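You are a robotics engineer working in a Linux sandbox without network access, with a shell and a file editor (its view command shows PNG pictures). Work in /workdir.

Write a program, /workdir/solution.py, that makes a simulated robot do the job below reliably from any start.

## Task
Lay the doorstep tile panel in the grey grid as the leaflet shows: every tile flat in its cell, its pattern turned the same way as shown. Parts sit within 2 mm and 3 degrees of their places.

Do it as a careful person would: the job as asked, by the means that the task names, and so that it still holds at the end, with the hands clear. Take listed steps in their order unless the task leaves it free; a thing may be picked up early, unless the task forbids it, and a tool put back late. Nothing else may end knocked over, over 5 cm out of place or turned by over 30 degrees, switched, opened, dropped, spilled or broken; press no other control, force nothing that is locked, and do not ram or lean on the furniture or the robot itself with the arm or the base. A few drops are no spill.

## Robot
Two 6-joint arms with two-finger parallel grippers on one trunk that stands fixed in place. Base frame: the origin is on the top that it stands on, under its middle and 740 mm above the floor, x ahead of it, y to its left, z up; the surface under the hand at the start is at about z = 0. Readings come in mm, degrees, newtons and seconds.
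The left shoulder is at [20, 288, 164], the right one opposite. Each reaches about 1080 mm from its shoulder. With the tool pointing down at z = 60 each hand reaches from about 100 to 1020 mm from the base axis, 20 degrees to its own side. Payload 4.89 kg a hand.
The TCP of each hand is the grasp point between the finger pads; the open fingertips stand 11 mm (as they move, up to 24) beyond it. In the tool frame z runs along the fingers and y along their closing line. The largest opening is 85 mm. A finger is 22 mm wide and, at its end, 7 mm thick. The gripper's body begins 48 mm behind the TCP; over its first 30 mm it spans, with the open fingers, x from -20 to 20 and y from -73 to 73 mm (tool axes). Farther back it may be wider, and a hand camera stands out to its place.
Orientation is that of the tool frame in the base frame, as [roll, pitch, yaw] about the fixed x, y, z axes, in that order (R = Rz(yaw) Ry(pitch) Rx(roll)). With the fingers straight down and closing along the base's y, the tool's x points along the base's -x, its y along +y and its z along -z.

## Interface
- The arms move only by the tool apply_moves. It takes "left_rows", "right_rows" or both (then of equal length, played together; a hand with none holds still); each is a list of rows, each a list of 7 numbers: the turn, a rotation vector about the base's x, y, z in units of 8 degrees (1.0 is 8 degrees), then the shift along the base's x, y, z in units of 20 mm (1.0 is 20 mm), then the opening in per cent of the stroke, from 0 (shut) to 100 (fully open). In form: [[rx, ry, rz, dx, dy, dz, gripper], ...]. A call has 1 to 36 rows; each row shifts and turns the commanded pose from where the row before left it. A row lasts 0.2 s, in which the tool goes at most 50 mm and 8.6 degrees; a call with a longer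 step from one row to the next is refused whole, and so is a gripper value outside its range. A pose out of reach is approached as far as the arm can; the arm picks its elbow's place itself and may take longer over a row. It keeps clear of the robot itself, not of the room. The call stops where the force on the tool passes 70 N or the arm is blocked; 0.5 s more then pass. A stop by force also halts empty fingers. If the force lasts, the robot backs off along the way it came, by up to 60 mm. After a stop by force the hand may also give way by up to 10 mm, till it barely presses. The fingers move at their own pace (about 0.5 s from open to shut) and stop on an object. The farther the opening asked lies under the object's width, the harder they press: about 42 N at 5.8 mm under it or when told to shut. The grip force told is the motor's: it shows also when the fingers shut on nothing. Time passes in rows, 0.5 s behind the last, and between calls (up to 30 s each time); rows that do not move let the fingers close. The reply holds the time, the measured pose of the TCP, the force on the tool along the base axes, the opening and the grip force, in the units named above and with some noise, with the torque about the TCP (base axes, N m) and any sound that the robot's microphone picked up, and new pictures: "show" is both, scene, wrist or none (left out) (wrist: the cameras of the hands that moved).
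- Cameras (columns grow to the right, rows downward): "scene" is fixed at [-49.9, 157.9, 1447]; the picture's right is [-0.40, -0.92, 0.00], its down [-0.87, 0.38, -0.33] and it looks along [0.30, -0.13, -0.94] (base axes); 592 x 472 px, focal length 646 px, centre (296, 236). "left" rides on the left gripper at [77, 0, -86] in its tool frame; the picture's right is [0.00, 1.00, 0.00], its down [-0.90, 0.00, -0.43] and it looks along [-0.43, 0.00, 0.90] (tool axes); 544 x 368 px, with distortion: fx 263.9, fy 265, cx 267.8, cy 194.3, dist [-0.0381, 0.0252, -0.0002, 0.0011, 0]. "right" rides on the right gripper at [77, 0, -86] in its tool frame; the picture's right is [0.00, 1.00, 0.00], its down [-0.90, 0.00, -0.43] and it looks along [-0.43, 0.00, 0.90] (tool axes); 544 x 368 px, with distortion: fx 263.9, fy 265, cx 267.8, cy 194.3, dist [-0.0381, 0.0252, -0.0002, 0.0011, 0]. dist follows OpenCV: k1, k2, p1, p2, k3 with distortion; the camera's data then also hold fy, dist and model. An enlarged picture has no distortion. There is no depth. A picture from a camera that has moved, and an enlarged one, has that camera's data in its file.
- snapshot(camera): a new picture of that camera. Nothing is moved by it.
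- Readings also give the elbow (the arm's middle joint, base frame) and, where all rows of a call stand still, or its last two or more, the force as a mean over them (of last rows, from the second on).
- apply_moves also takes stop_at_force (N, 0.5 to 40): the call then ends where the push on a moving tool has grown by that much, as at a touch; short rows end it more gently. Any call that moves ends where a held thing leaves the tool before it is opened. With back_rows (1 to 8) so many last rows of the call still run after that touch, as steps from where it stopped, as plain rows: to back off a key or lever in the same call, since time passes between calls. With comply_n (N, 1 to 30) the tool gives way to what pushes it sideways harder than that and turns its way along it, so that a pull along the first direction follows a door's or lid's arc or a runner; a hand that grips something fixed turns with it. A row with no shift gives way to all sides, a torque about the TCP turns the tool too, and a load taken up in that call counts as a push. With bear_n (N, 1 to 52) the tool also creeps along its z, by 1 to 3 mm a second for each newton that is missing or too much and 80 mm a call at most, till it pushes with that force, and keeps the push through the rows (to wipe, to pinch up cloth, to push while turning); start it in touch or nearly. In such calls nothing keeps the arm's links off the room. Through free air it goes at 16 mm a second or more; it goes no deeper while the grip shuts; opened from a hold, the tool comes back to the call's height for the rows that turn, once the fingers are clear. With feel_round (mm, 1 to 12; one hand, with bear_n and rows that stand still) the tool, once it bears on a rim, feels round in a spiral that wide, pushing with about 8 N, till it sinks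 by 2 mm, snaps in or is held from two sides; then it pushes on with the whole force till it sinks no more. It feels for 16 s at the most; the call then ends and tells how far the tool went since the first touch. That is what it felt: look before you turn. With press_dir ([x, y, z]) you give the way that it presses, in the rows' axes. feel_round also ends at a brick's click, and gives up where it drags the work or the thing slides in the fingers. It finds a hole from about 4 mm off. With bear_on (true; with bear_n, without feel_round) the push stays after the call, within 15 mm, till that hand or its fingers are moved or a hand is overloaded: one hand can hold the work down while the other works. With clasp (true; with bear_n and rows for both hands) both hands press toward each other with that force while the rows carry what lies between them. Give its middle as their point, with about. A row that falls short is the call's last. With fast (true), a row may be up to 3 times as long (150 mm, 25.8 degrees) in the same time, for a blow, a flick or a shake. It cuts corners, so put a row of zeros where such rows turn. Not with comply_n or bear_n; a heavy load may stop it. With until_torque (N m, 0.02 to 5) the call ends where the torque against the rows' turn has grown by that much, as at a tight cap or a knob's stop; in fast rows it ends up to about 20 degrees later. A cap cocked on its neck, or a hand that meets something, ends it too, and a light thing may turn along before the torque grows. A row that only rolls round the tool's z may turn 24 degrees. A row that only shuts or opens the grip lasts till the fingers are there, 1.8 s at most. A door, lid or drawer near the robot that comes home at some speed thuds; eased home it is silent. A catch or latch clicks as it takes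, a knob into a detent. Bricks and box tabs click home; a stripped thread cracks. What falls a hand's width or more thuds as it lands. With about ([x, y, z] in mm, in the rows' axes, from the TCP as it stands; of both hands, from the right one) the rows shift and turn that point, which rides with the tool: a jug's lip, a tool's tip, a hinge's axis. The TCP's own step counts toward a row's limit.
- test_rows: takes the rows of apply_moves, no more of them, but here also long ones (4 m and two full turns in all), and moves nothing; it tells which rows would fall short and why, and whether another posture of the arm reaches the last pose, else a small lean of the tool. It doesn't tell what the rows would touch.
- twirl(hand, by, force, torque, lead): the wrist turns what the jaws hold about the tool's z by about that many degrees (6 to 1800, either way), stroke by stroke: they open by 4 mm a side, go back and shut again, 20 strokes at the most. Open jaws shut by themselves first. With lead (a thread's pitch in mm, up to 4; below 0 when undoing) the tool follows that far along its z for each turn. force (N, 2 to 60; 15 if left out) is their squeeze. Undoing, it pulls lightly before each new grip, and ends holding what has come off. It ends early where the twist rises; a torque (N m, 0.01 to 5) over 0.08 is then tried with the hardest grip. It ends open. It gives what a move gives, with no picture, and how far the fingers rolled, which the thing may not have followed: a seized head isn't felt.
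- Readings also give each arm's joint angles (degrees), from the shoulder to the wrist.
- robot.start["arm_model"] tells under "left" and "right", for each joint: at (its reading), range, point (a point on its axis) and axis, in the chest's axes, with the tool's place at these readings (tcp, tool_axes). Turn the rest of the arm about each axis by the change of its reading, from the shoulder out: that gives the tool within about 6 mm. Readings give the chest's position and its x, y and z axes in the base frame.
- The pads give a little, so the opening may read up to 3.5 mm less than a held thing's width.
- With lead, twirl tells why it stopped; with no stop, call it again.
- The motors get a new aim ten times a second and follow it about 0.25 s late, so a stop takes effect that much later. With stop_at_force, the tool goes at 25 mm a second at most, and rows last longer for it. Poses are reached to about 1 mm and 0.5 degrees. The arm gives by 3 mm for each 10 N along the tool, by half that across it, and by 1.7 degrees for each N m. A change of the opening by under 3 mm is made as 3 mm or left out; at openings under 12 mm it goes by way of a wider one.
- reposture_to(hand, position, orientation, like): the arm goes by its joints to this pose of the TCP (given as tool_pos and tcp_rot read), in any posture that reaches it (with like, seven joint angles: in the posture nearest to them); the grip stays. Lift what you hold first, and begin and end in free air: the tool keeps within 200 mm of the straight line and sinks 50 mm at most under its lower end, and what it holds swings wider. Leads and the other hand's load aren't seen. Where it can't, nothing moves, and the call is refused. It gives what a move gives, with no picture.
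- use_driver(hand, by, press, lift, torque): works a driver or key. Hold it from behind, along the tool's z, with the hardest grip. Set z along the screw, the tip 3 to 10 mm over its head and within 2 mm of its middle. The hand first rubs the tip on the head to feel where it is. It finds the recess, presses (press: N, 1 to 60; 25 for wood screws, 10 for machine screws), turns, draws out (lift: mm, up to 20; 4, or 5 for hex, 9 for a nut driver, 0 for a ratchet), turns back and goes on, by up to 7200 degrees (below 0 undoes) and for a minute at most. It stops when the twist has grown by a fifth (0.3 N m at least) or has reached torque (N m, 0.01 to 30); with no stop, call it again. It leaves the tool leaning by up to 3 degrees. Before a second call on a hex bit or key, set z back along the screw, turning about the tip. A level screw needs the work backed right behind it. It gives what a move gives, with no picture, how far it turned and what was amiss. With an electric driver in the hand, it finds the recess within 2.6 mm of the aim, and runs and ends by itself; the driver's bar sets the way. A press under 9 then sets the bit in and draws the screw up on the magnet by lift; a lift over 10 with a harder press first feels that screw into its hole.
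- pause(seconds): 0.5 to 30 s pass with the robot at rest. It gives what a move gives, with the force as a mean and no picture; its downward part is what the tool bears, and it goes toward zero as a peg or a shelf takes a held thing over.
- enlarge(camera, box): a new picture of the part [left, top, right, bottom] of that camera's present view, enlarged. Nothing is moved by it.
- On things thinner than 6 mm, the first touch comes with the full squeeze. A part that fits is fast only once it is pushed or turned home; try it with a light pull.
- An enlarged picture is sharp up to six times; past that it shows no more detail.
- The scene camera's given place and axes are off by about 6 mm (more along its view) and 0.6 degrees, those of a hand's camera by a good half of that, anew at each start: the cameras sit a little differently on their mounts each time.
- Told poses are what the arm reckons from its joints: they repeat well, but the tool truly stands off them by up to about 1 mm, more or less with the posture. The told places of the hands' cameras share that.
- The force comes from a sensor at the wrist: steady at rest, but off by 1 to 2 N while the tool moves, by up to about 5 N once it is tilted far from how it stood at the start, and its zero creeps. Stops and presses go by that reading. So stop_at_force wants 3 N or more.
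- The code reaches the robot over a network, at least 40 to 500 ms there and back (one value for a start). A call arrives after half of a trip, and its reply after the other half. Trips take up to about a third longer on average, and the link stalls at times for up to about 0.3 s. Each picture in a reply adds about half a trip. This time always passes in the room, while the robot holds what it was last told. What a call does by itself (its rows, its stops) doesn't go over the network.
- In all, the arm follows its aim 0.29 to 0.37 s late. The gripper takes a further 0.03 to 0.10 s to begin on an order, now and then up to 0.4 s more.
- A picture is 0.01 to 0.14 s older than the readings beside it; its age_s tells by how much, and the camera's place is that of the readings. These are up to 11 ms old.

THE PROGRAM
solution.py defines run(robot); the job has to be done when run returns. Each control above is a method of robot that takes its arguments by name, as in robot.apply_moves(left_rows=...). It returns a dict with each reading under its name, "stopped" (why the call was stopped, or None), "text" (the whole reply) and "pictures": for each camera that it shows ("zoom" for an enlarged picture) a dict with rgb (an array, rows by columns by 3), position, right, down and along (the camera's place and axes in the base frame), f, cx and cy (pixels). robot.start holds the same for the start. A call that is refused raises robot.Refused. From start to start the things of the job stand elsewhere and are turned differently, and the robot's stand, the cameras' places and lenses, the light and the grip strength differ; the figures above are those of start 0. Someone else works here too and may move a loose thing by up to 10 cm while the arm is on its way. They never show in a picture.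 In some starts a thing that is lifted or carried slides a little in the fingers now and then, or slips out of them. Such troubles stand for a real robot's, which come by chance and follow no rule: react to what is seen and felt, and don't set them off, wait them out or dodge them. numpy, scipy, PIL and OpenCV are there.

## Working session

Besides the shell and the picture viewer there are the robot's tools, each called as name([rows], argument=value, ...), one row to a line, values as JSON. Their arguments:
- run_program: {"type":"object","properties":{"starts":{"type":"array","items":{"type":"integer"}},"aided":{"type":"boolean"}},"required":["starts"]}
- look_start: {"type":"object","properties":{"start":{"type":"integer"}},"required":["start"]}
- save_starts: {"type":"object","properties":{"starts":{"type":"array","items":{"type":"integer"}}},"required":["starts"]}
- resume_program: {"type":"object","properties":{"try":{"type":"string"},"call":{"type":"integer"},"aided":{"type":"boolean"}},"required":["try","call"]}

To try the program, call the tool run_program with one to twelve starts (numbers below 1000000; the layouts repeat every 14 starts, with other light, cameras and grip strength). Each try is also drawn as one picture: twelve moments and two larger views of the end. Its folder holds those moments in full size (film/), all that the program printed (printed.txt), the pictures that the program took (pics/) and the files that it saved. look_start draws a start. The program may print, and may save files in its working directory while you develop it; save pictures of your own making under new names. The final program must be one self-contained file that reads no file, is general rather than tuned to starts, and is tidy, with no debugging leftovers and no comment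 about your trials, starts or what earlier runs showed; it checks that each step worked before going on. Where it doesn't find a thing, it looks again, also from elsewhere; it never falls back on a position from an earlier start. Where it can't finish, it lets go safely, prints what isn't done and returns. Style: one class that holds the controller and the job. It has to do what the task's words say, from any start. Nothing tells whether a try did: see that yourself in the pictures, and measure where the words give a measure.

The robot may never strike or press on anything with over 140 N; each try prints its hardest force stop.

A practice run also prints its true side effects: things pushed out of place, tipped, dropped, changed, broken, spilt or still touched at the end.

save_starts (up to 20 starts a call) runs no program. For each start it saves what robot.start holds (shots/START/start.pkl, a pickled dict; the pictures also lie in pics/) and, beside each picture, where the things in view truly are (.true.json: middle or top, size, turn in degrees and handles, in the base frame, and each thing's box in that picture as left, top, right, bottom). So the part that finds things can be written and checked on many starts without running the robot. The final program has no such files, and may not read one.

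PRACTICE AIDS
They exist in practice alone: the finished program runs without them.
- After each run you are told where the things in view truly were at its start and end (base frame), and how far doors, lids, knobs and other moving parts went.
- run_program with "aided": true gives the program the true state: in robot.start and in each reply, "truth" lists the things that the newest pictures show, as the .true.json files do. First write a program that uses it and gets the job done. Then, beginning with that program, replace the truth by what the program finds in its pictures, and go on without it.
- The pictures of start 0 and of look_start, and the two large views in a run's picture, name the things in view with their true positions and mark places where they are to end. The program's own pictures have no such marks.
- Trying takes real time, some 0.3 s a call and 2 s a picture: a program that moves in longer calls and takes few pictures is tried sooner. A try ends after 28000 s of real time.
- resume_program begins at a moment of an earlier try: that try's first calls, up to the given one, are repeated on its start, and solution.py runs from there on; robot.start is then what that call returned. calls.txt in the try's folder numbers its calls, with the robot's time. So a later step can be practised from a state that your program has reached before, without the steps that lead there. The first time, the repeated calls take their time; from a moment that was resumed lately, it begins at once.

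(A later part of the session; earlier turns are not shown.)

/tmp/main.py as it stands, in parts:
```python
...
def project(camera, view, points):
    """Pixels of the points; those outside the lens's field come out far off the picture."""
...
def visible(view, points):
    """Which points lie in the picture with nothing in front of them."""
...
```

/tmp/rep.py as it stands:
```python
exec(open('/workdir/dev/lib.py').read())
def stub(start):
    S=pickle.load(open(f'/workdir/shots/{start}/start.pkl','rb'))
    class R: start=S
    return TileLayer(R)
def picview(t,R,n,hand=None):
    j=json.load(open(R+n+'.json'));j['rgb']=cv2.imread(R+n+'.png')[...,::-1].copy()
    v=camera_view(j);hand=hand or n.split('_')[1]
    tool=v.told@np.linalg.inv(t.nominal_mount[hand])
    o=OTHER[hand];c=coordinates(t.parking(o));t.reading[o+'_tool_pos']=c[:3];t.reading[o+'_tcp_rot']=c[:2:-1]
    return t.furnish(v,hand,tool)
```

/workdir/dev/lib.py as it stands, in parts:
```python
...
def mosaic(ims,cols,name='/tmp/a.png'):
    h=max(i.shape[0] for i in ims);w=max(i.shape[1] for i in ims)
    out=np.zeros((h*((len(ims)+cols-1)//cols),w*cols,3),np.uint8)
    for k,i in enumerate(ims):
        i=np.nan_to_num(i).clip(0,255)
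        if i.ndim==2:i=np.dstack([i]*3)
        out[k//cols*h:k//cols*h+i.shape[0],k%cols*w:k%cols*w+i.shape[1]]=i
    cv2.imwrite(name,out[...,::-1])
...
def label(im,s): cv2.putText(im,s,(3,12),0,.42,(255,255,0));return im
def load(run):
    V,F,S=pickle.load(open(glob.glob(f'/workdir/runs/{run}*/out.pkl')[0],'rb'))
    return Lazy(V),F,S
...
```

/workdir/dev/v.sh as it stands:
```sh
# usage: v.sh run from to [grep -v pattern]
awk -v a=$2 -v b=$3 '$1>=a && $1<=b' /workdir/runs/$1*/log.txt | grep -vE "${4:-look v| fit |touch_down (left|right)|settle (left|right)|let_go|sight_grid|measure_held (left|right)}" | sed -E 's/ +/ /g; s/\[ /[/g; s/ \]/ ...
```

View /workdir/runs/028_start101/film.png

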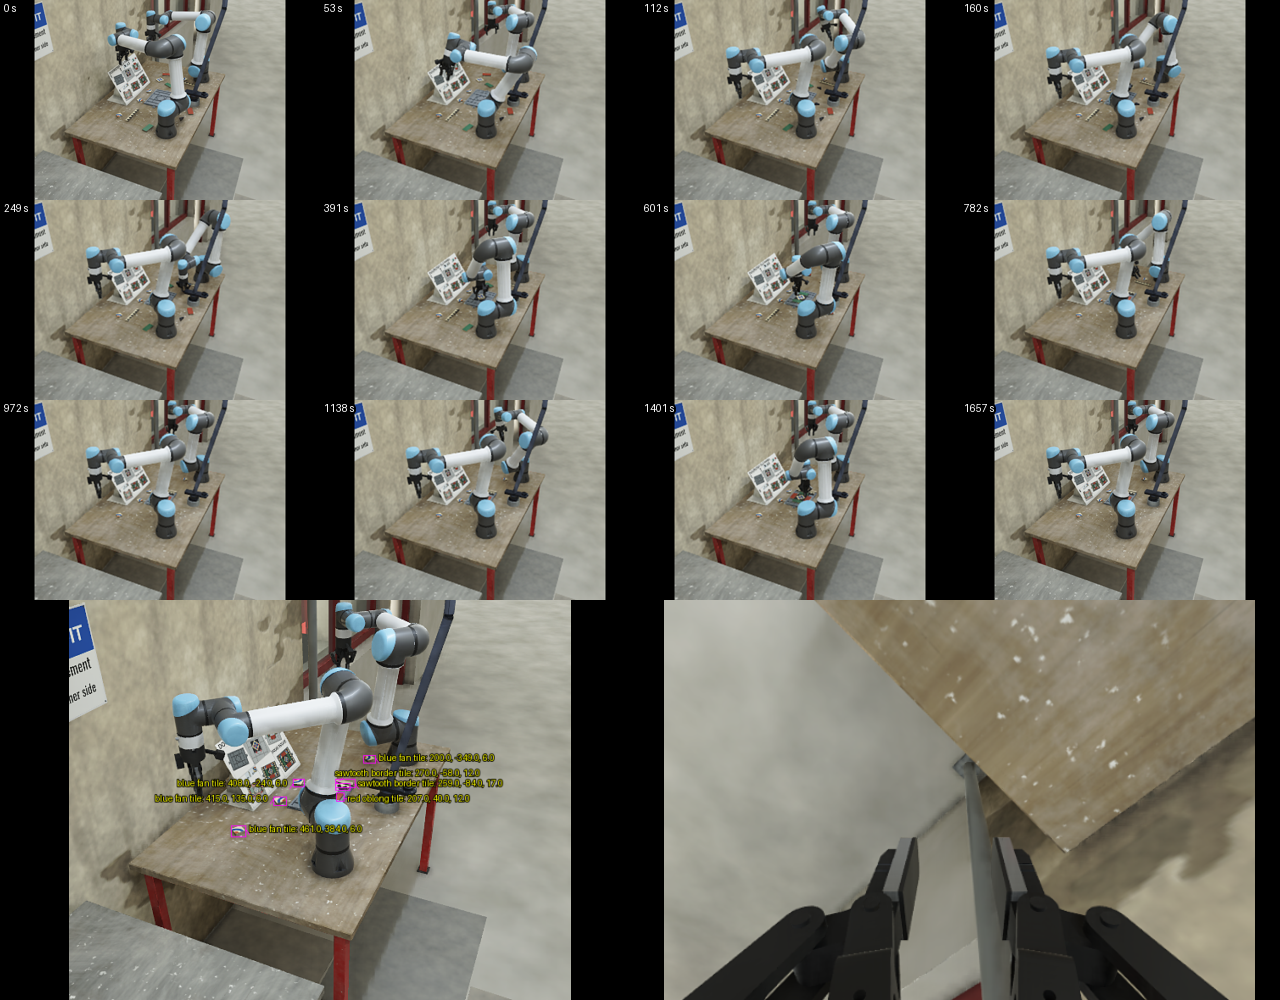

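```bash
cd /workdir/dev; sh v.sh 028_start101 565 600 "touch_down (left|right)|settle (left|right)|let_go|sight_grid|measure_held (left|right)" | head -50; grep "look v" ../runs/028_start101/log.txt | awk '($1>=570 && $1<=660) {printf "%s:%s ",$1,$NF}'
```

```text
 565 834 look v125
 565 834 = survey None [260.6 4.8 143.1 -90 4.9 0.] 
 565 834 survey right [262 16.8 40.5] 300 [sawtooth] 0.2
 570 845 look v126
 570 845 examine right {sawtooth [241.5 -55.4 23 180 0 0.]}
 571 845 look v127
 571 845 fit sawtooth #155 sup 0.8 shown 0.9 [242.7 -58.3 18.9 -179.3 0.2 0.9] d [-1.2 2.8 -4 0.6 0.2 0.9]
 571 845 fit sawtooth #156 sup 0.8 shown 0.9 [242.7 -58.3 18.9 -179.3 0.2 0.9] d [-1.2 2.8 -4 0.6 0.2 0.9]
 574 851 look v128
 574 851 fit sawtooth #157 sup 0.8 shown 1 [243.7 -58.4 19.2 -179.2 0.2 0.5] d [-0.9 0.2 0.3 0 0 -0.4]
 574 851 fit sawtooth #158 sup 0.8 shown 1 [243.7 -58.4 19.2 -179.2 0.2 0.5] d [-2.2 2.9 -3.7 0.7 0.2 0.5]
 574 851 fit sawtooth #159 sup 0.8 shown 1 [243.7 -58.4 19.2 -179.2 0.2 0.5] d [-2.2 3 -3.7 0.7 0.2 0.5]
 574 851 fit sawtooth #160 sup 0.6 shown 1 [243.4 -58 20 -179.4 0 0.3] d [-0.6 -0.2 1 -0 -0.2 -0.6]
 574 851 = examine None [261.5 106.6 206 -0.1 5.2 -0.] 
 574 851 = survey None [261.5 106.6 206 -0.1 5.2 -0.] 
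 574 851 survey left [262 16.8 40.5] 240 [sawtooth] 0.2
 579 861.6 look v129
 579 861.6 = survey None [254.5 5.6 142.9 -120.1 4.9 -0.1] 
 579 861.6 survey right [262 16.8 40.5] 300 [sawtooth] 0.2
 584 875 look v130
 584 875 examine right {sawtooth [242.9 -55.4 23 180 0 0.]}
 585 875 look v131
 585 875 fit sawtooth #161 sup 0.8 shown 0.9 [242.9 -58.6 18.6 -179 1.1 0.4] d [-0 3.1 -4.3 0.9 1.1 0.4]
 585 875 fit sawtooth #162 sup 0.8 shown 0.9 [242.9 -58.6 18.6 -179 1.1 0.4] d [-0 3.2 -4.3 0.9 1.1 0.4]
 588 880.9 look v132
 588 880.9 fit sawtooth #163 sup 0.8 shown 1 [243.7 -58.3 18.6 -179.1 0.5 0.5] d [-0.8 -0.2 -0 -0 -0.6 0]
 588 880.9 fit sawtooth #164 sup 0.8 shown 1 [243.7 -58.3 18.6 -179.1 0.5 0.5] d [-0.8 2.8 -4.3 0.9 0.5 0.5]
 588 880.9 fit sawtooth #165 sup 0.8 shown 1 [243.7 -58.3 18.6 -179.1 0.5 0.5] d [-0.8 2.9 -4.3 0.9 0.5 0.5]
 588 880.9 fit sawtooth #166 sup 0.7 shown 1 [243.4 -58.8 17.7 -179.2 0.2 0.9] d [-0.4 0.2 -1 -0.2 -0.8 0.5]
 588 880.9 = examine None [311.7 106.8 200.6 0 19.9 -0.3] 
 588 880.9 = survey None [311.7 106.8 200.6 0 19.9 -0.3] 
 588 880.9 survey left [360, 110] 450 [sawtooth] 0.2
 593 889.9 look v133
 593 889.9 examine left {sawtooth [296.5 -53.6 23 180 0 0.]}
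 594 889.9 look v134
 594 889.9 fit sawtooth #167 sup 0.8 shown 0.9 [296.4 -56.8 18.6 179.8 0.1 -2.3] d [0 1.9 -4.3 -0.1 0.1 -2.3]
 594 889.9 fit sawtooth #168 sup 0.8 shown 0.9 [296.4 -56.8 18.6 179.8 0.1 -2.3] d [0.1 3.2 -4.3 -0.1 0.1 -2.3]
 597 896.4 look v135
 597 896.4 fit sawtooth #169 sup 0.8 shown 0.9 [296.2 -57.2 18.3 179.9 0 -0.3] d [0.2 0.4 -0.2 0 -0 1.9]
 597 896.4 fit sawtooth #170 sup 0.8 shown 0.9 [296.2 -57.2 18.3 179.9 0 -0.3] d [0.3 2.4 -4.6 -0 0 -0.3]
 597 896.4 fit sawtooth #171 sup 0.8 shown 0.9 [296.2 -57.2 18.3 179.9 0 -0.3] d [0.3 3.6 -4.6 -0 0 -0.3]
 597 896.4 fit sawtooth #172 sup 0.8 shown 0.9 [296.3 -57 18.6 179.8 0 -0.1] d [0.1 0.1 0 0 -0 2.2]
 597 896.4 = examine None [263.8 122.3 353.3 60 4.7 -0.2] 
 597 896.4 = survey None [263.8 122.3 353.3 60 4.7 -0.2] 
 597 896.4 survey right [360, -110] 450 [sawtooth] 0.2
570:v126 571:v127 574:v128 579:v129 584:v130 585:v131 588:v132 593:v133 594:v134 597:v135 602:v136 607:v137 612:v138 617:v139 622:v140 627:v141 632:v142 637:v143 642:v144 647:v145 650:v146 651:v147 652:v148 653:v149 654:v150 655:v151 656:v152 
```

```bash
cd /workdir/dev; sh v.sh 028_start98 135 160 | head -30; echo; sh v.sh 028_start98 215 262 | grep -v survey | head -50
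```

```text
 135 197.1 = rub 17.6 [289.7 -39.4 106.7 135.1 0.2 -0.1] 
 135 197.1 = press_home True [289.7 -39.4 106.7 135.1 0.2 -0.1] 
 135 197.1 = bed_in True [289.7 -39.4 106.7 135.1 0.2 -0.1] 
 135 197.1 = lay True 
 135 197.1 lay triangle [-31.2 -31.2 7 135 0 0.]
 135 197.1 pick {triangle [261.8 177.3 12 -42.3 0 0.]} [-31.2 -31.2 7 135 0 0.] {hand=left way=[left, 0, 0] tool=[261.8 177.3 22.3 -42.3 0 0.] room=31.7 direct=True effor
 140 206.8 examine left {triangle [261.8 177.3 12 -42.3 0 0.]}
 141 206.8 = examine {triangle [261.6 177.7 12 -41.6 0 0.]} [261.4 177.8 88 -42.2 0 0.] 
 143 211.4 = touch_down -0 [261.6 178.2 22.3 -41.7 0.1 0.] 
 144 212.8 = settle None [261.5 178.1 31.7 -41.7 0.1 0.] 
 146 216.3 = pick {hand=left way=[left, 0, 0] tool=[261.6 177.7 22.3 -41.6 0 0.] room=31.5 direct=True effort=496.9} [261.2 178.2 55.4 -41.7 -0.3 0.2] 
 146 216.3 insert left [-31.2 -31.2 7 135 0 0.]
 147 216.3 ROUTE triangle 12 from 24 min 24 max 24 to 24
 148 216.3 STOP stopped in row 5 (left hand): the held thing left the tool; the commanded pose is now the measured one
 148 218.1 GO FAILED left [351.7 -41.1 55.5 -135.1 -0.1 0.1] [296.7 90.9 55.5 -78.5 0 -0.2] stopped in row 5 (left hand): the held thing left the tool; the commanded pose
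 148 218.1 = insert False [296.7 90.9 55.5 -78.5 0 -0.2] 
 150 221.8 survey left [296.4 90.6 35.6] 240 [triangle] 0
 153 223.8 = survey None [296.3 41.7 134.8 -90 20.1 0.2] 
 153 223.8 survey right [296.4 90.6 35.6] 300 [triangle] 0.2
 158 234.4 examine right {triangle [457 261 12 -128 0 0.]}
 159 234.4 = examine None [346.8 90.7 193.8 0.1 20 -0.] 
 159 234.4 examine right {triangle [457 -89 12 -48 0 0.]}
 160 234.4 = examine None [346.8 90.7 193.8 0.1 20 -0.] 
 160 234.4 examine right {triangle [327 175 12 72 0 0.]}

 222 338.9 examine left {triangle [361 251 12 -104 0 0.]}
 223 338.9 = examine None [296.6 540.6 325.6 -179.9 -10 0.2] 
 228 349.4 examine right {triangle [409 -279 12 -128 0 0.]}
 229 349.4 = examine None [224.6 -540.3 345.1 -0.1 19.9 0.] 
 234 359.4 examine left {triangle [97 -3 12 64 0 0.]}
 235 359.4 = examine {triangle [99.5 -7.3 12 -162.4 0 0.]} [82 147 349 59.8 5.1 -0.1] 
 235 359.4 examine left {triangle [291 145 12 -40 0 0.]}
 236 359.4 = examine None [82 147 349 59.8 5.1 -0.1] 
 236 359.4 examine left {triangle [523 257 12 0 0 0.]}
 237 359.4 = examine None [82 147 349 59.8 5.1 -0.1] 
 242 376.4 examine right {triangle [15 239 12 96 0 0.]}
 243 376.4 = examine None [131.4 -197.7 347.4 150.3 4.9 0.] 
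 246 382 examine right {triangle [327 173 12 80 0 0.]}
 250 386.8 = examine None [311.8 -108.7 181 149.8 -10 0.3] 
 250 386.8 examine right {triangle [296.5 17 23 45 0 0.]}
 254 391.3 = examine None [266.2 -186.7 186.7 149.8 -10 0.3] 
 254 391.3 examine right {triangle [357.6 -45.3 23 -135 0 0.]}
 258 394 = examine None [221.3 -264.2 191.1 149.7 -10 0.3] 
```

```bash
cd /workdir/dev; grep "look v" ../runs/028_start98/log.txt | awk '($1>=148 && $1<=175) || ($1>540 && $1<570) {printf "%s:%s ",$1,$NF}'; cat > /tmp/m2.py <<'E'
exec(open('/tmp/rep.py').read())
def crop(v,p,mm,size=(460,300),s=''):
    c=project(v.camera,v,np.array(p,float));k=size[0]/mm*np.linalg.norm(v.camera[:3,3]-p)/v.focal[0]
    return label(cv2.warpAffine(v.image,np.array([[k,0,size[0]/2-k*c[0]],[0,k,size[1]/2-k*c[1]]]),size,flags=cv2.INTER_CUBIC).clip(0,255).astype(np.uint8),s)
V,F,S=load('028_start101')
ims=[crop(V[i],(259,-84,17),240,s=str(i)) for i in (125,126,127,129,130,131)]
V,F,S=load('028_start98')
c=0
for i in range(len(V)):
    v=V.V[i]
    if i>45 and np.linalg.norm(v.camera[:3,3]-(281,143,18))<260:
        v=V[i]
        if visible(v,np.array([[281,143,18.]]))[0]:
            ims.append(crop(v,(281,143,18),120,s='98 v%d'%i));c+=1
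            if c==6:break
mosaic(ims,3)
E
python3 /tmp/m2.py
```

```text
153:v58 158:v59 159:v60 160:v61 161:v62 164:v63 169:v64 174:v65 175:v66 549:v188 554:v189 555:v190 556:v191 559:v192 564:v193 569:v194 
```

View /tmp/a.png

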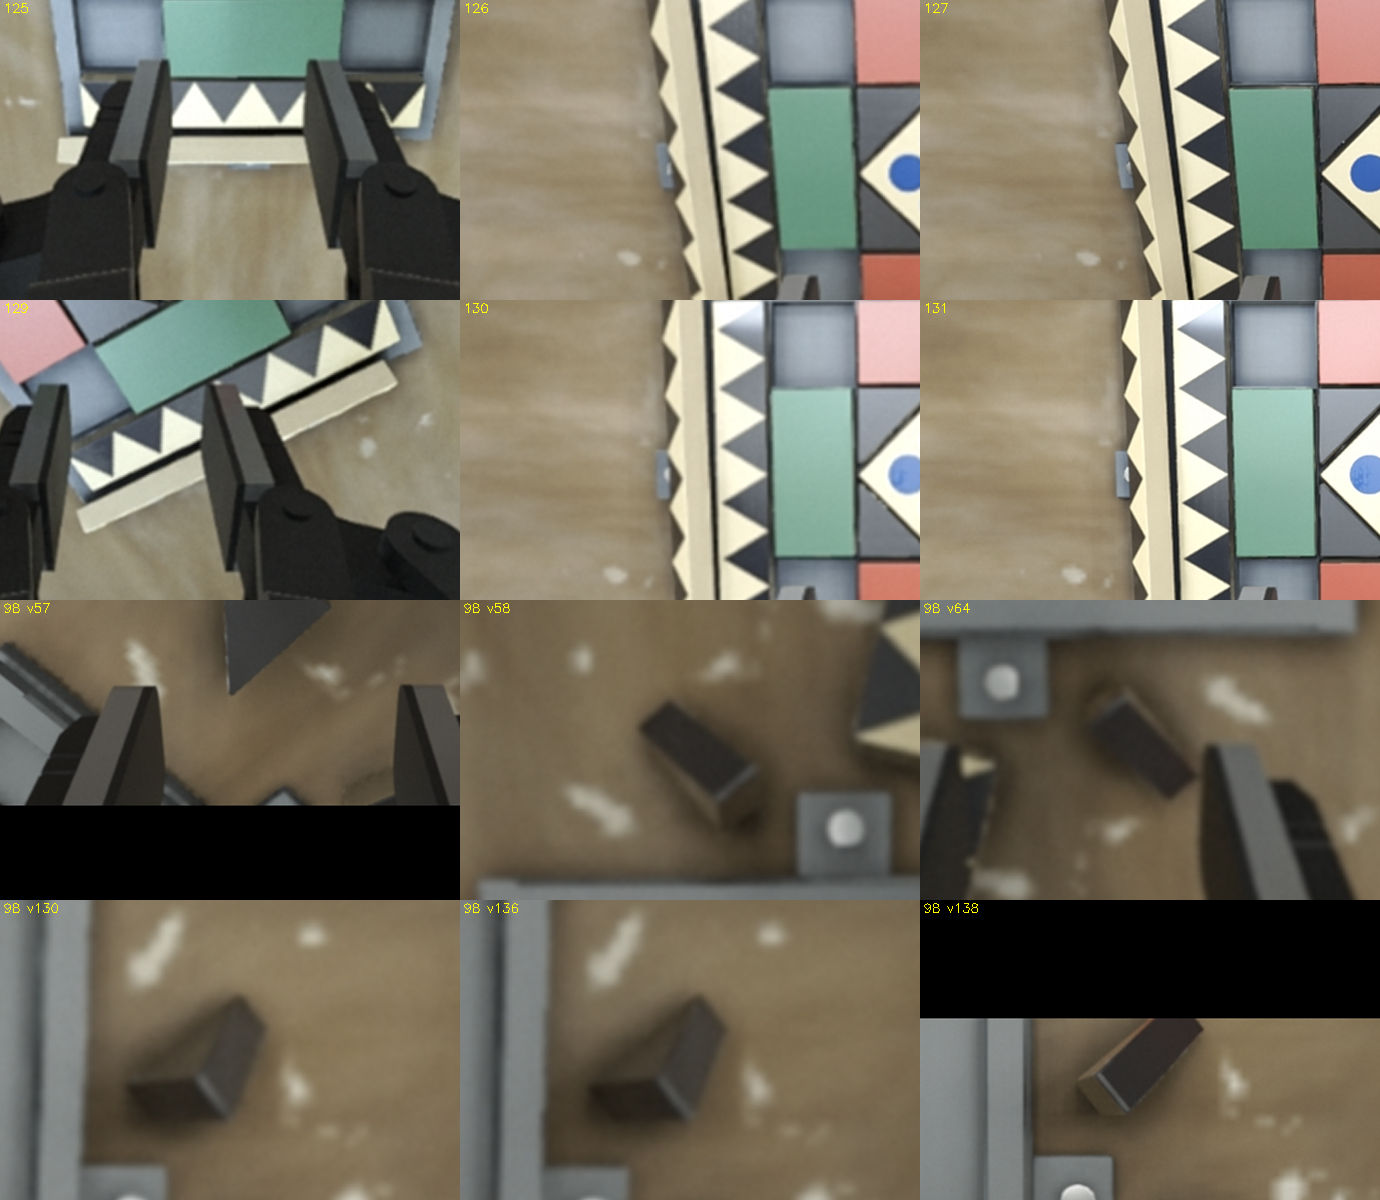

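```bash
cd /workdir/dev; cat x5.py; ls -d ../runs/0{09,1,2}* | sed 's/.*runs.//' | awk -F_ '{c[$1]++} END {for (k in c) printf "%s:%d ",k,c[k]}' | tr ' ' '\n' | sort | tr '\n' ' '; echo; for r in 012 013 014 015 016 017 018 019 020 021 022 023 025 027 028; do echo -n "$r slips $(cat ../runs/${r}_*/log.txt 2>/dev/null | grep -c 'STOP.*left the tool') stress $(cat ../runs/${r}_*/log.txt 2>/dev/null| grep -c STRESS); "; done; python3 -c "import mujoco" ; python3 -c "import pybullet"
```

```text
_rng=np.random.default_rng(int(_tm.time()*1000)%100000+__import__('os').getpid())
def _main(t):
    t0=_tm.time()
    t.prepare();kind,cell=PANEL[0];n=0;res=[]
    for step in range(90):
        if _tm.time()-t0>1500:break
        cell=PANEL[_rng.integers(4)][1]
        tile,plan=t.choose(kind,cell,[])
        if tile is None:break
        if plan is None:
            t.forget(tile);continue
        p=t.pick(tile,cell,plan)
        if not p:
            if t.loose and not on_table(tile): t.loose=[x for x in t.loose if x.kind!=kind or distance(x.pose,tile.pose)>15]
            continue
        hand=p.hand;held=t.held[hand]
        if not p.direct:
            t.stage(hand,cell);continue
        tool=raised(t.by_turn(hand,t.seat_poses(hand,kind,cell,held.in_hand))[0],carry_height(kind)-CELL_FLOOR)
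        P=t.route(hand,tool)
        if P is None:
            t.stage(hand,cell);continue
        n+=1;slow=n%2
        fine=np.concatenate([straight(a,b,5) for a,b in zip([t.tool(hand),*P],P)])
        near=[i for i in range(len(fine)) if t.off_grid(fine[i][:3,3])<12]
        target=fine[int(_rng.choice(near))]
        if slow:
            P=np.concatenate([straight(a,b,10.1) for a,b in zip([t.tool(hand),*P],P)])
        k=int(np.argmin([distance(x,target) for x in P]));w=SHAPES[kind].width
        P=[*P]+[P[-1]]*2;rel=P[k]@held.in_hand
        if k>24:
            if not t.play(hand,P[:k-20]):
                t.let_go(hand);continue
            P=P[k-20:];k=20
        rows=t.rows(hand,P[:k+3])
        for r in rows[max(k-1,0):]: r[6]=100*(w+4)/85
        t.reading=t.robot.apply_moves(**{hand+'_rows':rows})
        t.set_opening(hand,w-10);t.held[hand]=None;t.slide(hand,raised(t.tool(hand),60))
        t.last_seen=rel[:3,3];t.peer(hand,(*rel[:2,3],0),240,60)
        T=[x for x in t.robot.snapshot(camera=hand).get('truth') or [] if 'triangle' in x['name'] and np.hypot(*(rel[:2,3]-x['centre'][:2]))<60 and x['centre'] not in res]
        if not T:
            _say('RESULT',slow,'unseen');continue
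        x=min(T,key=lambda x:np.hypot(*(rel[:2,3]-x['centre'][:2])));z=x['centre'][2]
        F=pose(*x['centre'][:2],z+6,x['yaw'])@pose(9,9,0,-45)
        _say('RESULT',slow,'z',z,'moved',round(float(np.hypot(*(F-rel)[:2,3]))),'turn',round(wrap(coordinates(F)[3]-coordinates(rel)[3])),'edge',round(float(t.off_grid(rel[:3,3]))),x['centre'])
        found=t.examine(hand,tile_at(kind,F)) if z<22 else None
        _say('FOUND',_fmt(found))
        if found is None: res.append(x['centre'])
009:1 010:4 011:1 012:6 013:1 014:6 015:9 016:6 017:1 018:6 019:9 020:12 021:1 022:6 023:4 024:12 025:1 027:12 028:12 
012 slips 10 stress 0; 013 slips 0 stress 0; 014 slips 9 stress 46; 015 slips 2 stress 0; 016 slips 0 stress 0; 017 slips 0 stress 0; 018 slips 5 stress 0; 019 slips 14 stress 0; 020 slips 18 stress 0; 021 slips 2 stress 0; 022 slips 1 stress 50; 023 slips 0 stress 0; 025 slips 1 stress 0; 027 slips 15 stress 0; 028 slips 18 stress 0; Traceback (most recent call last):
  File "<string>", line 1, in <module>
    import pybullet
ModuleNotFoundError: No module named 'pybullet'
```

```bash
cd /workdir/dev; python3 - <<'E'
exec(open('/workdir/dev/lib.py').read())
for r in sorted(glob.glob('/workdir/runs/0[12]*/out.pkl')):
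    try: V,F,S=pickle.load(open(r,'rb'))
    except Exception: continue
    if not isinstance(V,list) or not isinstance(S,dict): continue
    seen={}
    for i,v in enumerate(V):
        for x in getattr(v,'truth',None) or []:
            if 'tile' in x['name']:
                key=(x['name'][:9],*[int(round(c/3)) for c in x['centre']])
                seen.setdefault(key,[x,[]])[1].append(i)
    out=[f"{k[0]}{[int(c) for c in x['centre']]}{int(x['yaw'])} sz{[int(s) for s in x['size']]} v{ii[0]}+{len(ii)}" for k,(x,ii) in seen.items() if len(ii)>14 and x['centre'][2] not in(6,12)]
    if out: print(r.split('/')[3],*out,sep='; ')
E
```

```text
010_start14; black tri[341, -27, 18]-101 sz[36, 36, 12] v78+32
012_start21; black tri[234, 187, 17]-154 sz[36, 36, 12] v71+137; black tri[231, 191, 18]-150 sz[36, 36, 12] v224+28
014_start16; black tri[318, -169, 15]179 sz[36, 36, 12] v54+23; black tri[266, -134, 19]-164 sz[36, 36, 12] v88+15; black tri[295, -102, 28]-41 sz[36, 36, 12] v111+1656
014_start17; black tri[234, 88, 17]114 sz[36, 36, 12] v101+89
014_start22; red oblon[309, 69, 24]108 sz[81, 39, 12] v172+15; red oblon[311, 56, 24]115 sz[81, 39, 12] v196+32; red oblon[313, 52, 24]115 sz[81, 39, 12] v236+229
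014_start23; black tri[291, 12, 15]-94 sz[36, 36, 12] v73+15; black tri[269, 64, 10]-71 sz[36, 36, 12] v97+96; black tri[267, 62, 10]-76 sz[36, 36, 12] v193+682; black tri[267, 96, 15]-60 sz[36, 36, 12] v875+74; sawtooth [272, 147, 17]157 sz[25, 165, 12] v877+72; black tri[273, 98, 15]-70 sz[36, 36, 12] v949+74; sawtooth [277, 146, 17]154 sz[25, 165, 12] v949+74
014_start25; black tri[299, 13, 15]-174 sz[36, 36, 12] v46+18; black tri[336, 20, 18]-92 sz[36, 36, 12] v78+24; black tri[327, 98, 24]-30 sz[36, 36, 12] v110+31; blue fan [383, -20, 15]-89 sz[39, 39, 12] v270+26
015_start35; blue fan [384, 151, 15]0 sz[39, 39, 12] v171+36
015_start37; black tri[299, -24, 15]-4 sz[36, 36, 12] v61+63
018_start44; black tri[208, -50, 1]-95 sz[36, 36, 12] v80+334
022_start28; black tri[209, -97, 13]66 sz[36, 36, 12] v52+52; black tri[300, -11, 27]-153 sz[36, 36, 12] v64+95; black tri[303, -7, 26]-152 sz[36, 36, 12] v163+613; black tri[210, -76, 18]-97 sz[36, 36, 12] v214+440
022_start31; black tri[229, -86, 15]-178 sz[36, 36, 12] v39+113; black tri[209, 58, 26]-142 sz[36, 36, 12] v96+98; black tri[199, 55, 15]-148 sz[36, 36, 12] v96+114; black tri[172, 59, 15]90 sz[36, 36, 12] v261+57; black tri[173, 59, 15]90 sz[36, 36, 12] v271+40; black tri[161, 57, 18]94 sz[36, 36, 12] v358+129
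022_start33; black tri[450, 138, 18]-130 sz[36, 36, 12] v185+502; black tri[300, -105, 9]94 sz[36, 36, 12] v517+167
022_start36; black tri[437, 66, 1]83 sz[36, 36, 12] v52+341; black tri[349, 41, 29]-30 sz[36, 36, 12] v163+98; black tri[396, 189, 9]129 sz[36, 36, 12] v213+47; black tri[415, 15, 17]-37 sz[36, 36, 12] v264+106; black tri[355, 6, 16]137 sz[36, 36, 12] v264+15; black tri[355, 4, 16]135 sz[36, 36, 12] v279+20
022_start39; black tri[263, 15, 15]-170 sz[36, 36, 12] v52+67; black tri[382, 24, 24]-138 sz[36, 36, 12] v53+754; black tri[292, 11, 17]-118 sz[36, 36, 12] v120+270; black tri[295, 4, 17]-118 sz[36, 36, 12] v406+20; black tri[201, -8, 9]-111 sz[36, 36, 12] v479+65; black tri[383, 133, 17]-72 sz[36, 36, 12] v483+59; black tri[404, 174, 15]-36 sz[36, 36, 12] v710+97
022_start41; black tri[263, 39, 16]-70 sz[36, 36, 12] v130+44
023_start36; black tri[288, 40, 16]17 sz[36, 36, 12] v45+16
```

```bash
mkdir -p /tmp/sim; cd /tmp/sim; cat > drop.py <<'E'
import mujoco,numpy as np,sys
from scipy.spatial.transform import Rotation as R
def box(x,y,z,a,b,c,yaw=0): return f'<geom type="box" pos="{x/1e3} {y/1e3} {z/1e3}" size="{a/2e3} {b/2e3} {c/2e3}" euler="0 0 {yaw}"/>'
def model(kind,laid=False):
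    g=box(0,0,3,242,187,6)
    for s in(1,-1):
        g+=box(s*116.5,0,5.5,9,187,11)+box(0,s*88.7,5.5,242,9,11)+box(s*84,0,8.5,2,168,5)+box(s*42,0,8.5,2,168,5)+box(0,s*42,8.5,168,2,5)+box(s*133,0,2.5,24,26,5)
        for t in(1,-1): g+=box(s*21,t*21,8.5,59,2,5,-45*s*t)
        if laid: g+=box(s*98,0,12,25,165,12)+box(0,s*63,12,81,39,12)+box(s*63,0,12,39,81,12)
    if kind=='tri':
        P=[(-26.08,-13.04),(26.08,-13.04),(0,13.04)]
        asset='<mesh name="m" vertex="%s"/>'%' '.join(f'{x/1e3} {y/1e3} {z/1e3}' for x,y in P for z in(-6,6));t='<geom type="mesh" mesh="m" density="2000"/>'
    else:
        a,b={'saw':(165,25),'fan':(39,39),'obl':(81,39),'flo':(56,56)}[kind];asset='';t=box(0,0,0,a,b,12).replace('/>',' density="2000"/>')
    return mujoco.MjModel.from_xml_string(f'<mujoco><option timestep="0.001" cone="elliptic"/><default><geom solref="0.005 1" friction="0.6"/></default><asset>{asset}</asset><worldbody><geom type="plane" size="1 1 1"/>{g}<body><freejoint/>{t}</body></worldbody></mujoco>')
def drop(m,d,x,y,under,yaw,v,rng,kick):
    mujoco.mj_resetData(m,d);q=R.from_euler('z',yaw,degrees=True).as_quat()
    d.qpos[:]=[x/1e3,y/1e3,(under+6)/1e3,q[3],*q[:3]];d.qvel[:3]=[0,-v/1e3,-kick*.2*rng.random()];d.qvel[3]=rng.normal()*kick*8
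    mujoco.mj_step(m,d,700);return d.xmat[1][8]
if __name__=='__main__':
    rng=np.random.default_rng(0);kind=sys.argv[1];laid=int(sys.argv[2]);m=model(kind,laid);d=mujoco.MjData(m)
    for kick in(0,1):
      for under in((14,16,19,23.4) if not laid else (20,23,28.5)):
        out=[]
        for yaws in((-20,20),(25,65),(70,110),(115,155),(160,200)):
            r=np.array([drop(m,d,rng.uniform(-80,80),93+rng.uniform(-30,30),under,rng.uniform(*yaws),rng.uniform(30,150),rng,kick) for _ in range(150)])
            out.append('%2.0f/%2.0f'%(100*(abs(r)<.5).mean(),100*(r<-.5).mean()))
        print(kind,'laid',laid,'kick',kick,'under',under,'standing/flipped % by yaw 0,45,90,135,180:',*out,flush=True)
E
(timeout 550 python3 drop.py tri 0 > o0 & (timeout 250 python3 drop.py saw 1; timeout 250 python3 drop.py fan 1) > o1; wait); cat o0 o1
```

```text
tri laid 0 kick 0 under 14 standing/flipped % by yaw 0,45,90,135,180:  0/ 0 11/ 1  3/ 0  1/ 0 20/ 4
tri laid 0 kick 0 under 16 standing/flipped % by yaw 0,45,90,135,180:  1/ 0  3/ 2  3/ 0  3/ 0 18/ 3
tri laid 0 kick 0 under 19 standing/flipped % by yaw 0,45,90,135,180:  1/ 0  5/ 2  5/ 0  5/ 0 17/ 2
tri laid 0 kick 0 under 23.4 standing/flipped % by yaw 0,45,90,135,180:  2/ 0  7/ 3  4/ 0  3/ 0 14/ 3
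tri laid 0 kick 1 under 14 standing/flipped % by yaw 0,45,90,135,180:  2/ 0  4/ 3  3/ 0  2/ 0 18/ 3
tri laid 0 kick 1 under 16 standing/flipped % by yaw 0,45,90,135,180:  2/ 0  7/ 6  3/ 0  6/ 0 15/ 1
tri laid 0 kick 1 under 19 standing/flipped % by yaw 0,45,90,135,180:  3/ 0 11/ 7  3/ 0  2/ 0 15/ 7
tri laid 0 kick 1 under 23.4 standing/flipped % by yaw 0,45,90,135,180:  3/ 0  8/ 7  5/ 1  1/ 0 14/ 4
saw laid 1 kick 0 under 20 standing/flipped % by yaw 0,45,90,135,180:  7/ 3  0/ 0  0/ 0  0/ 0  4/ 5
saw laid 1 kick 0 under 23 standing/flipped % by yaw 0,45,90,135,180:  3/ 1  0/ 0  0/ 0  0/ 0  2/ 3
saw laid 1 kick 0 under 28.5 standing/flipped % by yaw 0,45,90,135,180:  3/ 6  0/ 0  0/ 0  0/ 0  5/ 3
saw laid 1 kick 1 under 20 standing/flipped % by yaw 0,45,90,135,180:  5/ 3  0/ 0  0/ 0  0/ 0  5/ 3
saw laid 1 kick 1 under 23 standing/flipped % by yaw 0,45,90,135,180:  3/ 5  0/ 0  0/ 0  0/ 0  4/ 2
saw laid 1 kick 1 under 28.5 standing/flipped % by yaw 0,45,90,135,180:  5/ 7  0/ 0  0/ 0  0/ 0  6/ 5
fan laid 1 kick 0 under 20 standing/flipped % by yaw 0,45,90,135,180:  0/ 0  0/ 0  0/ 0  0/ 0  0/ 0
fan laid 1 kick 0 under 23 standing/flipped % by yaw 0,45,90,135,180:  0/ 0  0/ 0  1/ 0  0/ 0  0/ 0
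fan laid 1 kick 0 under 28.5 standing/flipped % by yaw 0,45,90,135,180:  0/ 1  0/ 0  2/ 1  0/ 0  0/ 1
fan laid 1 kick 1 under 20 standing/flipped % by yaw 0,45,90,135,180:  1/ 0  0/ 0  0/ 0  0/ 0  1/ 0
fan laid 1 kick 1 under 23 standing/flipped % by yaw 0,45,90,135,180:  1/ 1  0/ 0  0/ 0  0/ 0  0/ 2
fan laid 1 kick 1 under 28.5 standing/flipped % by yaw 0,45,90,135,180:  0/ 4  0/ 0  0/ 3  0/ 0  1/ 1
```

```bash
cd /workdir/dev; cat > /tmp/cases.py <<'E'
exec(open('/workdir/dev/lib.py').read())
C=[('012_start21',(234,187,17),71,208),('018_start44',(208,-50,1),80,300),('022_start28',(210,-76,18),214,600),('022_start31',(161,57,18),358,480),('022_start33',(450,138,18),185,500),('022_start33',(300,-105,9),517,680),
('022_start36',(437,66,1),52,390),('022_start36',(396,189,9),213,260),('022_start39',(201,-8,9),479,540),('028_start98',(281,143,18),58,260),('028_start101',(259,-84,17),125,230),
('014_start16',(295,-102,28),111,500),('022_start28',(300,-11,27),64,158),('022_start31',(209,58,26),96,190),('022_start36',(349,41,29),163,260),('022_start39',(382,24,24),53,500)]
out=[]
for run,p,a,b in C:
    V,F,S=load(run);p=np.array(p,float);ids=[]
    for i in range(a,min(b,len(V))):
        v=V.V[i]
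        if v.focal[0]<300 and abs(v.dist[0])>0 and np.linalg.norm(v.camera[:3,3]-p)<340:
            v=V[i]
            if visible(SimpleNamespace(**{**vars(v),'tiles':[]}),p[None]+[[0,0,0]])[0]: ids.append(i)
        if len(ids)==12:break
    views=[V[i] for i in ids]
    for v in views: v.image=v.image.astype(np.uint8)
    out.append(SimpleNamespace(run=run,p=p,views=views,S={k:S[k] for k in('site','wood','laid','loose')}))
    print(run,p,ids)
pickle.dump(out,open('/tmp/cases.pkl','wb'))
def crop(v,p,mm,size=(190,150),s=''):
    c=project(v.camera,v,np.array(p,float));k=size[0]/mm*np.linalg.norm(v.camera[:3,3]-p)/v.focal[0]
    return label(cv2.warpAffine(v.image,np.array([[k,0,size[0]/2-k*c[0]],[0,k,size[1]/2-k*c[1]]]),size,flags=cv2.INTER_CUBIC).clip(0,255).astype(np.uint8),s)
mosaic([crop(c.views[k%len(c.views)],c.p,120,s=f'{n}') for n,c in enumerate(out) for k in range(4)],8)
E
python3 /tmp/cases.py
```

```text
012_start21 [234. 187.  17.] [71, 75, 95, 139, 141, 143, 146, 148, 150, 153, 155, 157]
018_start44 [208. -50.   1.] [80, 84, 86, 88, 126, 128, 130, 132, 167, 170, 172, 175]
022_start28 [210. -76.  18.] [216, 217, 222, 228, 231, 266, 268, 275, 285, 286, 291, 293]
022_start31 [161.  57.  18.] [359, 360, 362, 364, 385, 388, 390, 393, 394, 397, 401, 402]
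022_start33 [450. 138.  18.] [197, 202, 214, 225, 230, 234, 240, 260, 293, 297, 303, 319]
022_start33 [ 300. -105.    9.] [517, 518, 523, 527, 528, 553, 559, 572, 573, 576, 587, 592]
022_start36 [437.  66.   1.] [52, 56, 61, 67, 69, 97, 99, 101, 104, 107, 109, 111]
022_start36 [396. 189.   9.] [213, 214, 219, 223, 225, 256, 257]
022_start39 [201.  -8.   9.] [479, 483, 501, 504, 510, 513, 529, 533]
028_start98 [281. 143.  18.] [58, 59, 64, 65, 111, 113, 115, 118, 123, 130, 132, 136]
028_start101 [259. -84.  17.] [125, 126, 130, 143, 144, 146, 153, 155, 156, 157, 158, 167]
014_start16 [ 295. -102.   28.] [111, 112, 115, 116, 133, 134, 135, 137, 166, 167, 170, 172]
022_start28 [300. -11.  27.] [64, 69, 71, 72, 91, 95, 105, 106, 108, 109, 145, 150]
022_start31 [209.  58.  26.] [96, 101, 103, 105, 107, 111, 114, 140, 142, 144, 153, 155]
022_start36 [349.  41.  29.] [163, 166, 167, 170, 174, 177, 201, 205, 208, 213, 214, 223]
022_start39 [382.  24.  24.] [53, 56, 61, 81, 87, 89, 95, 100, 106, 120, 122, 127]
```

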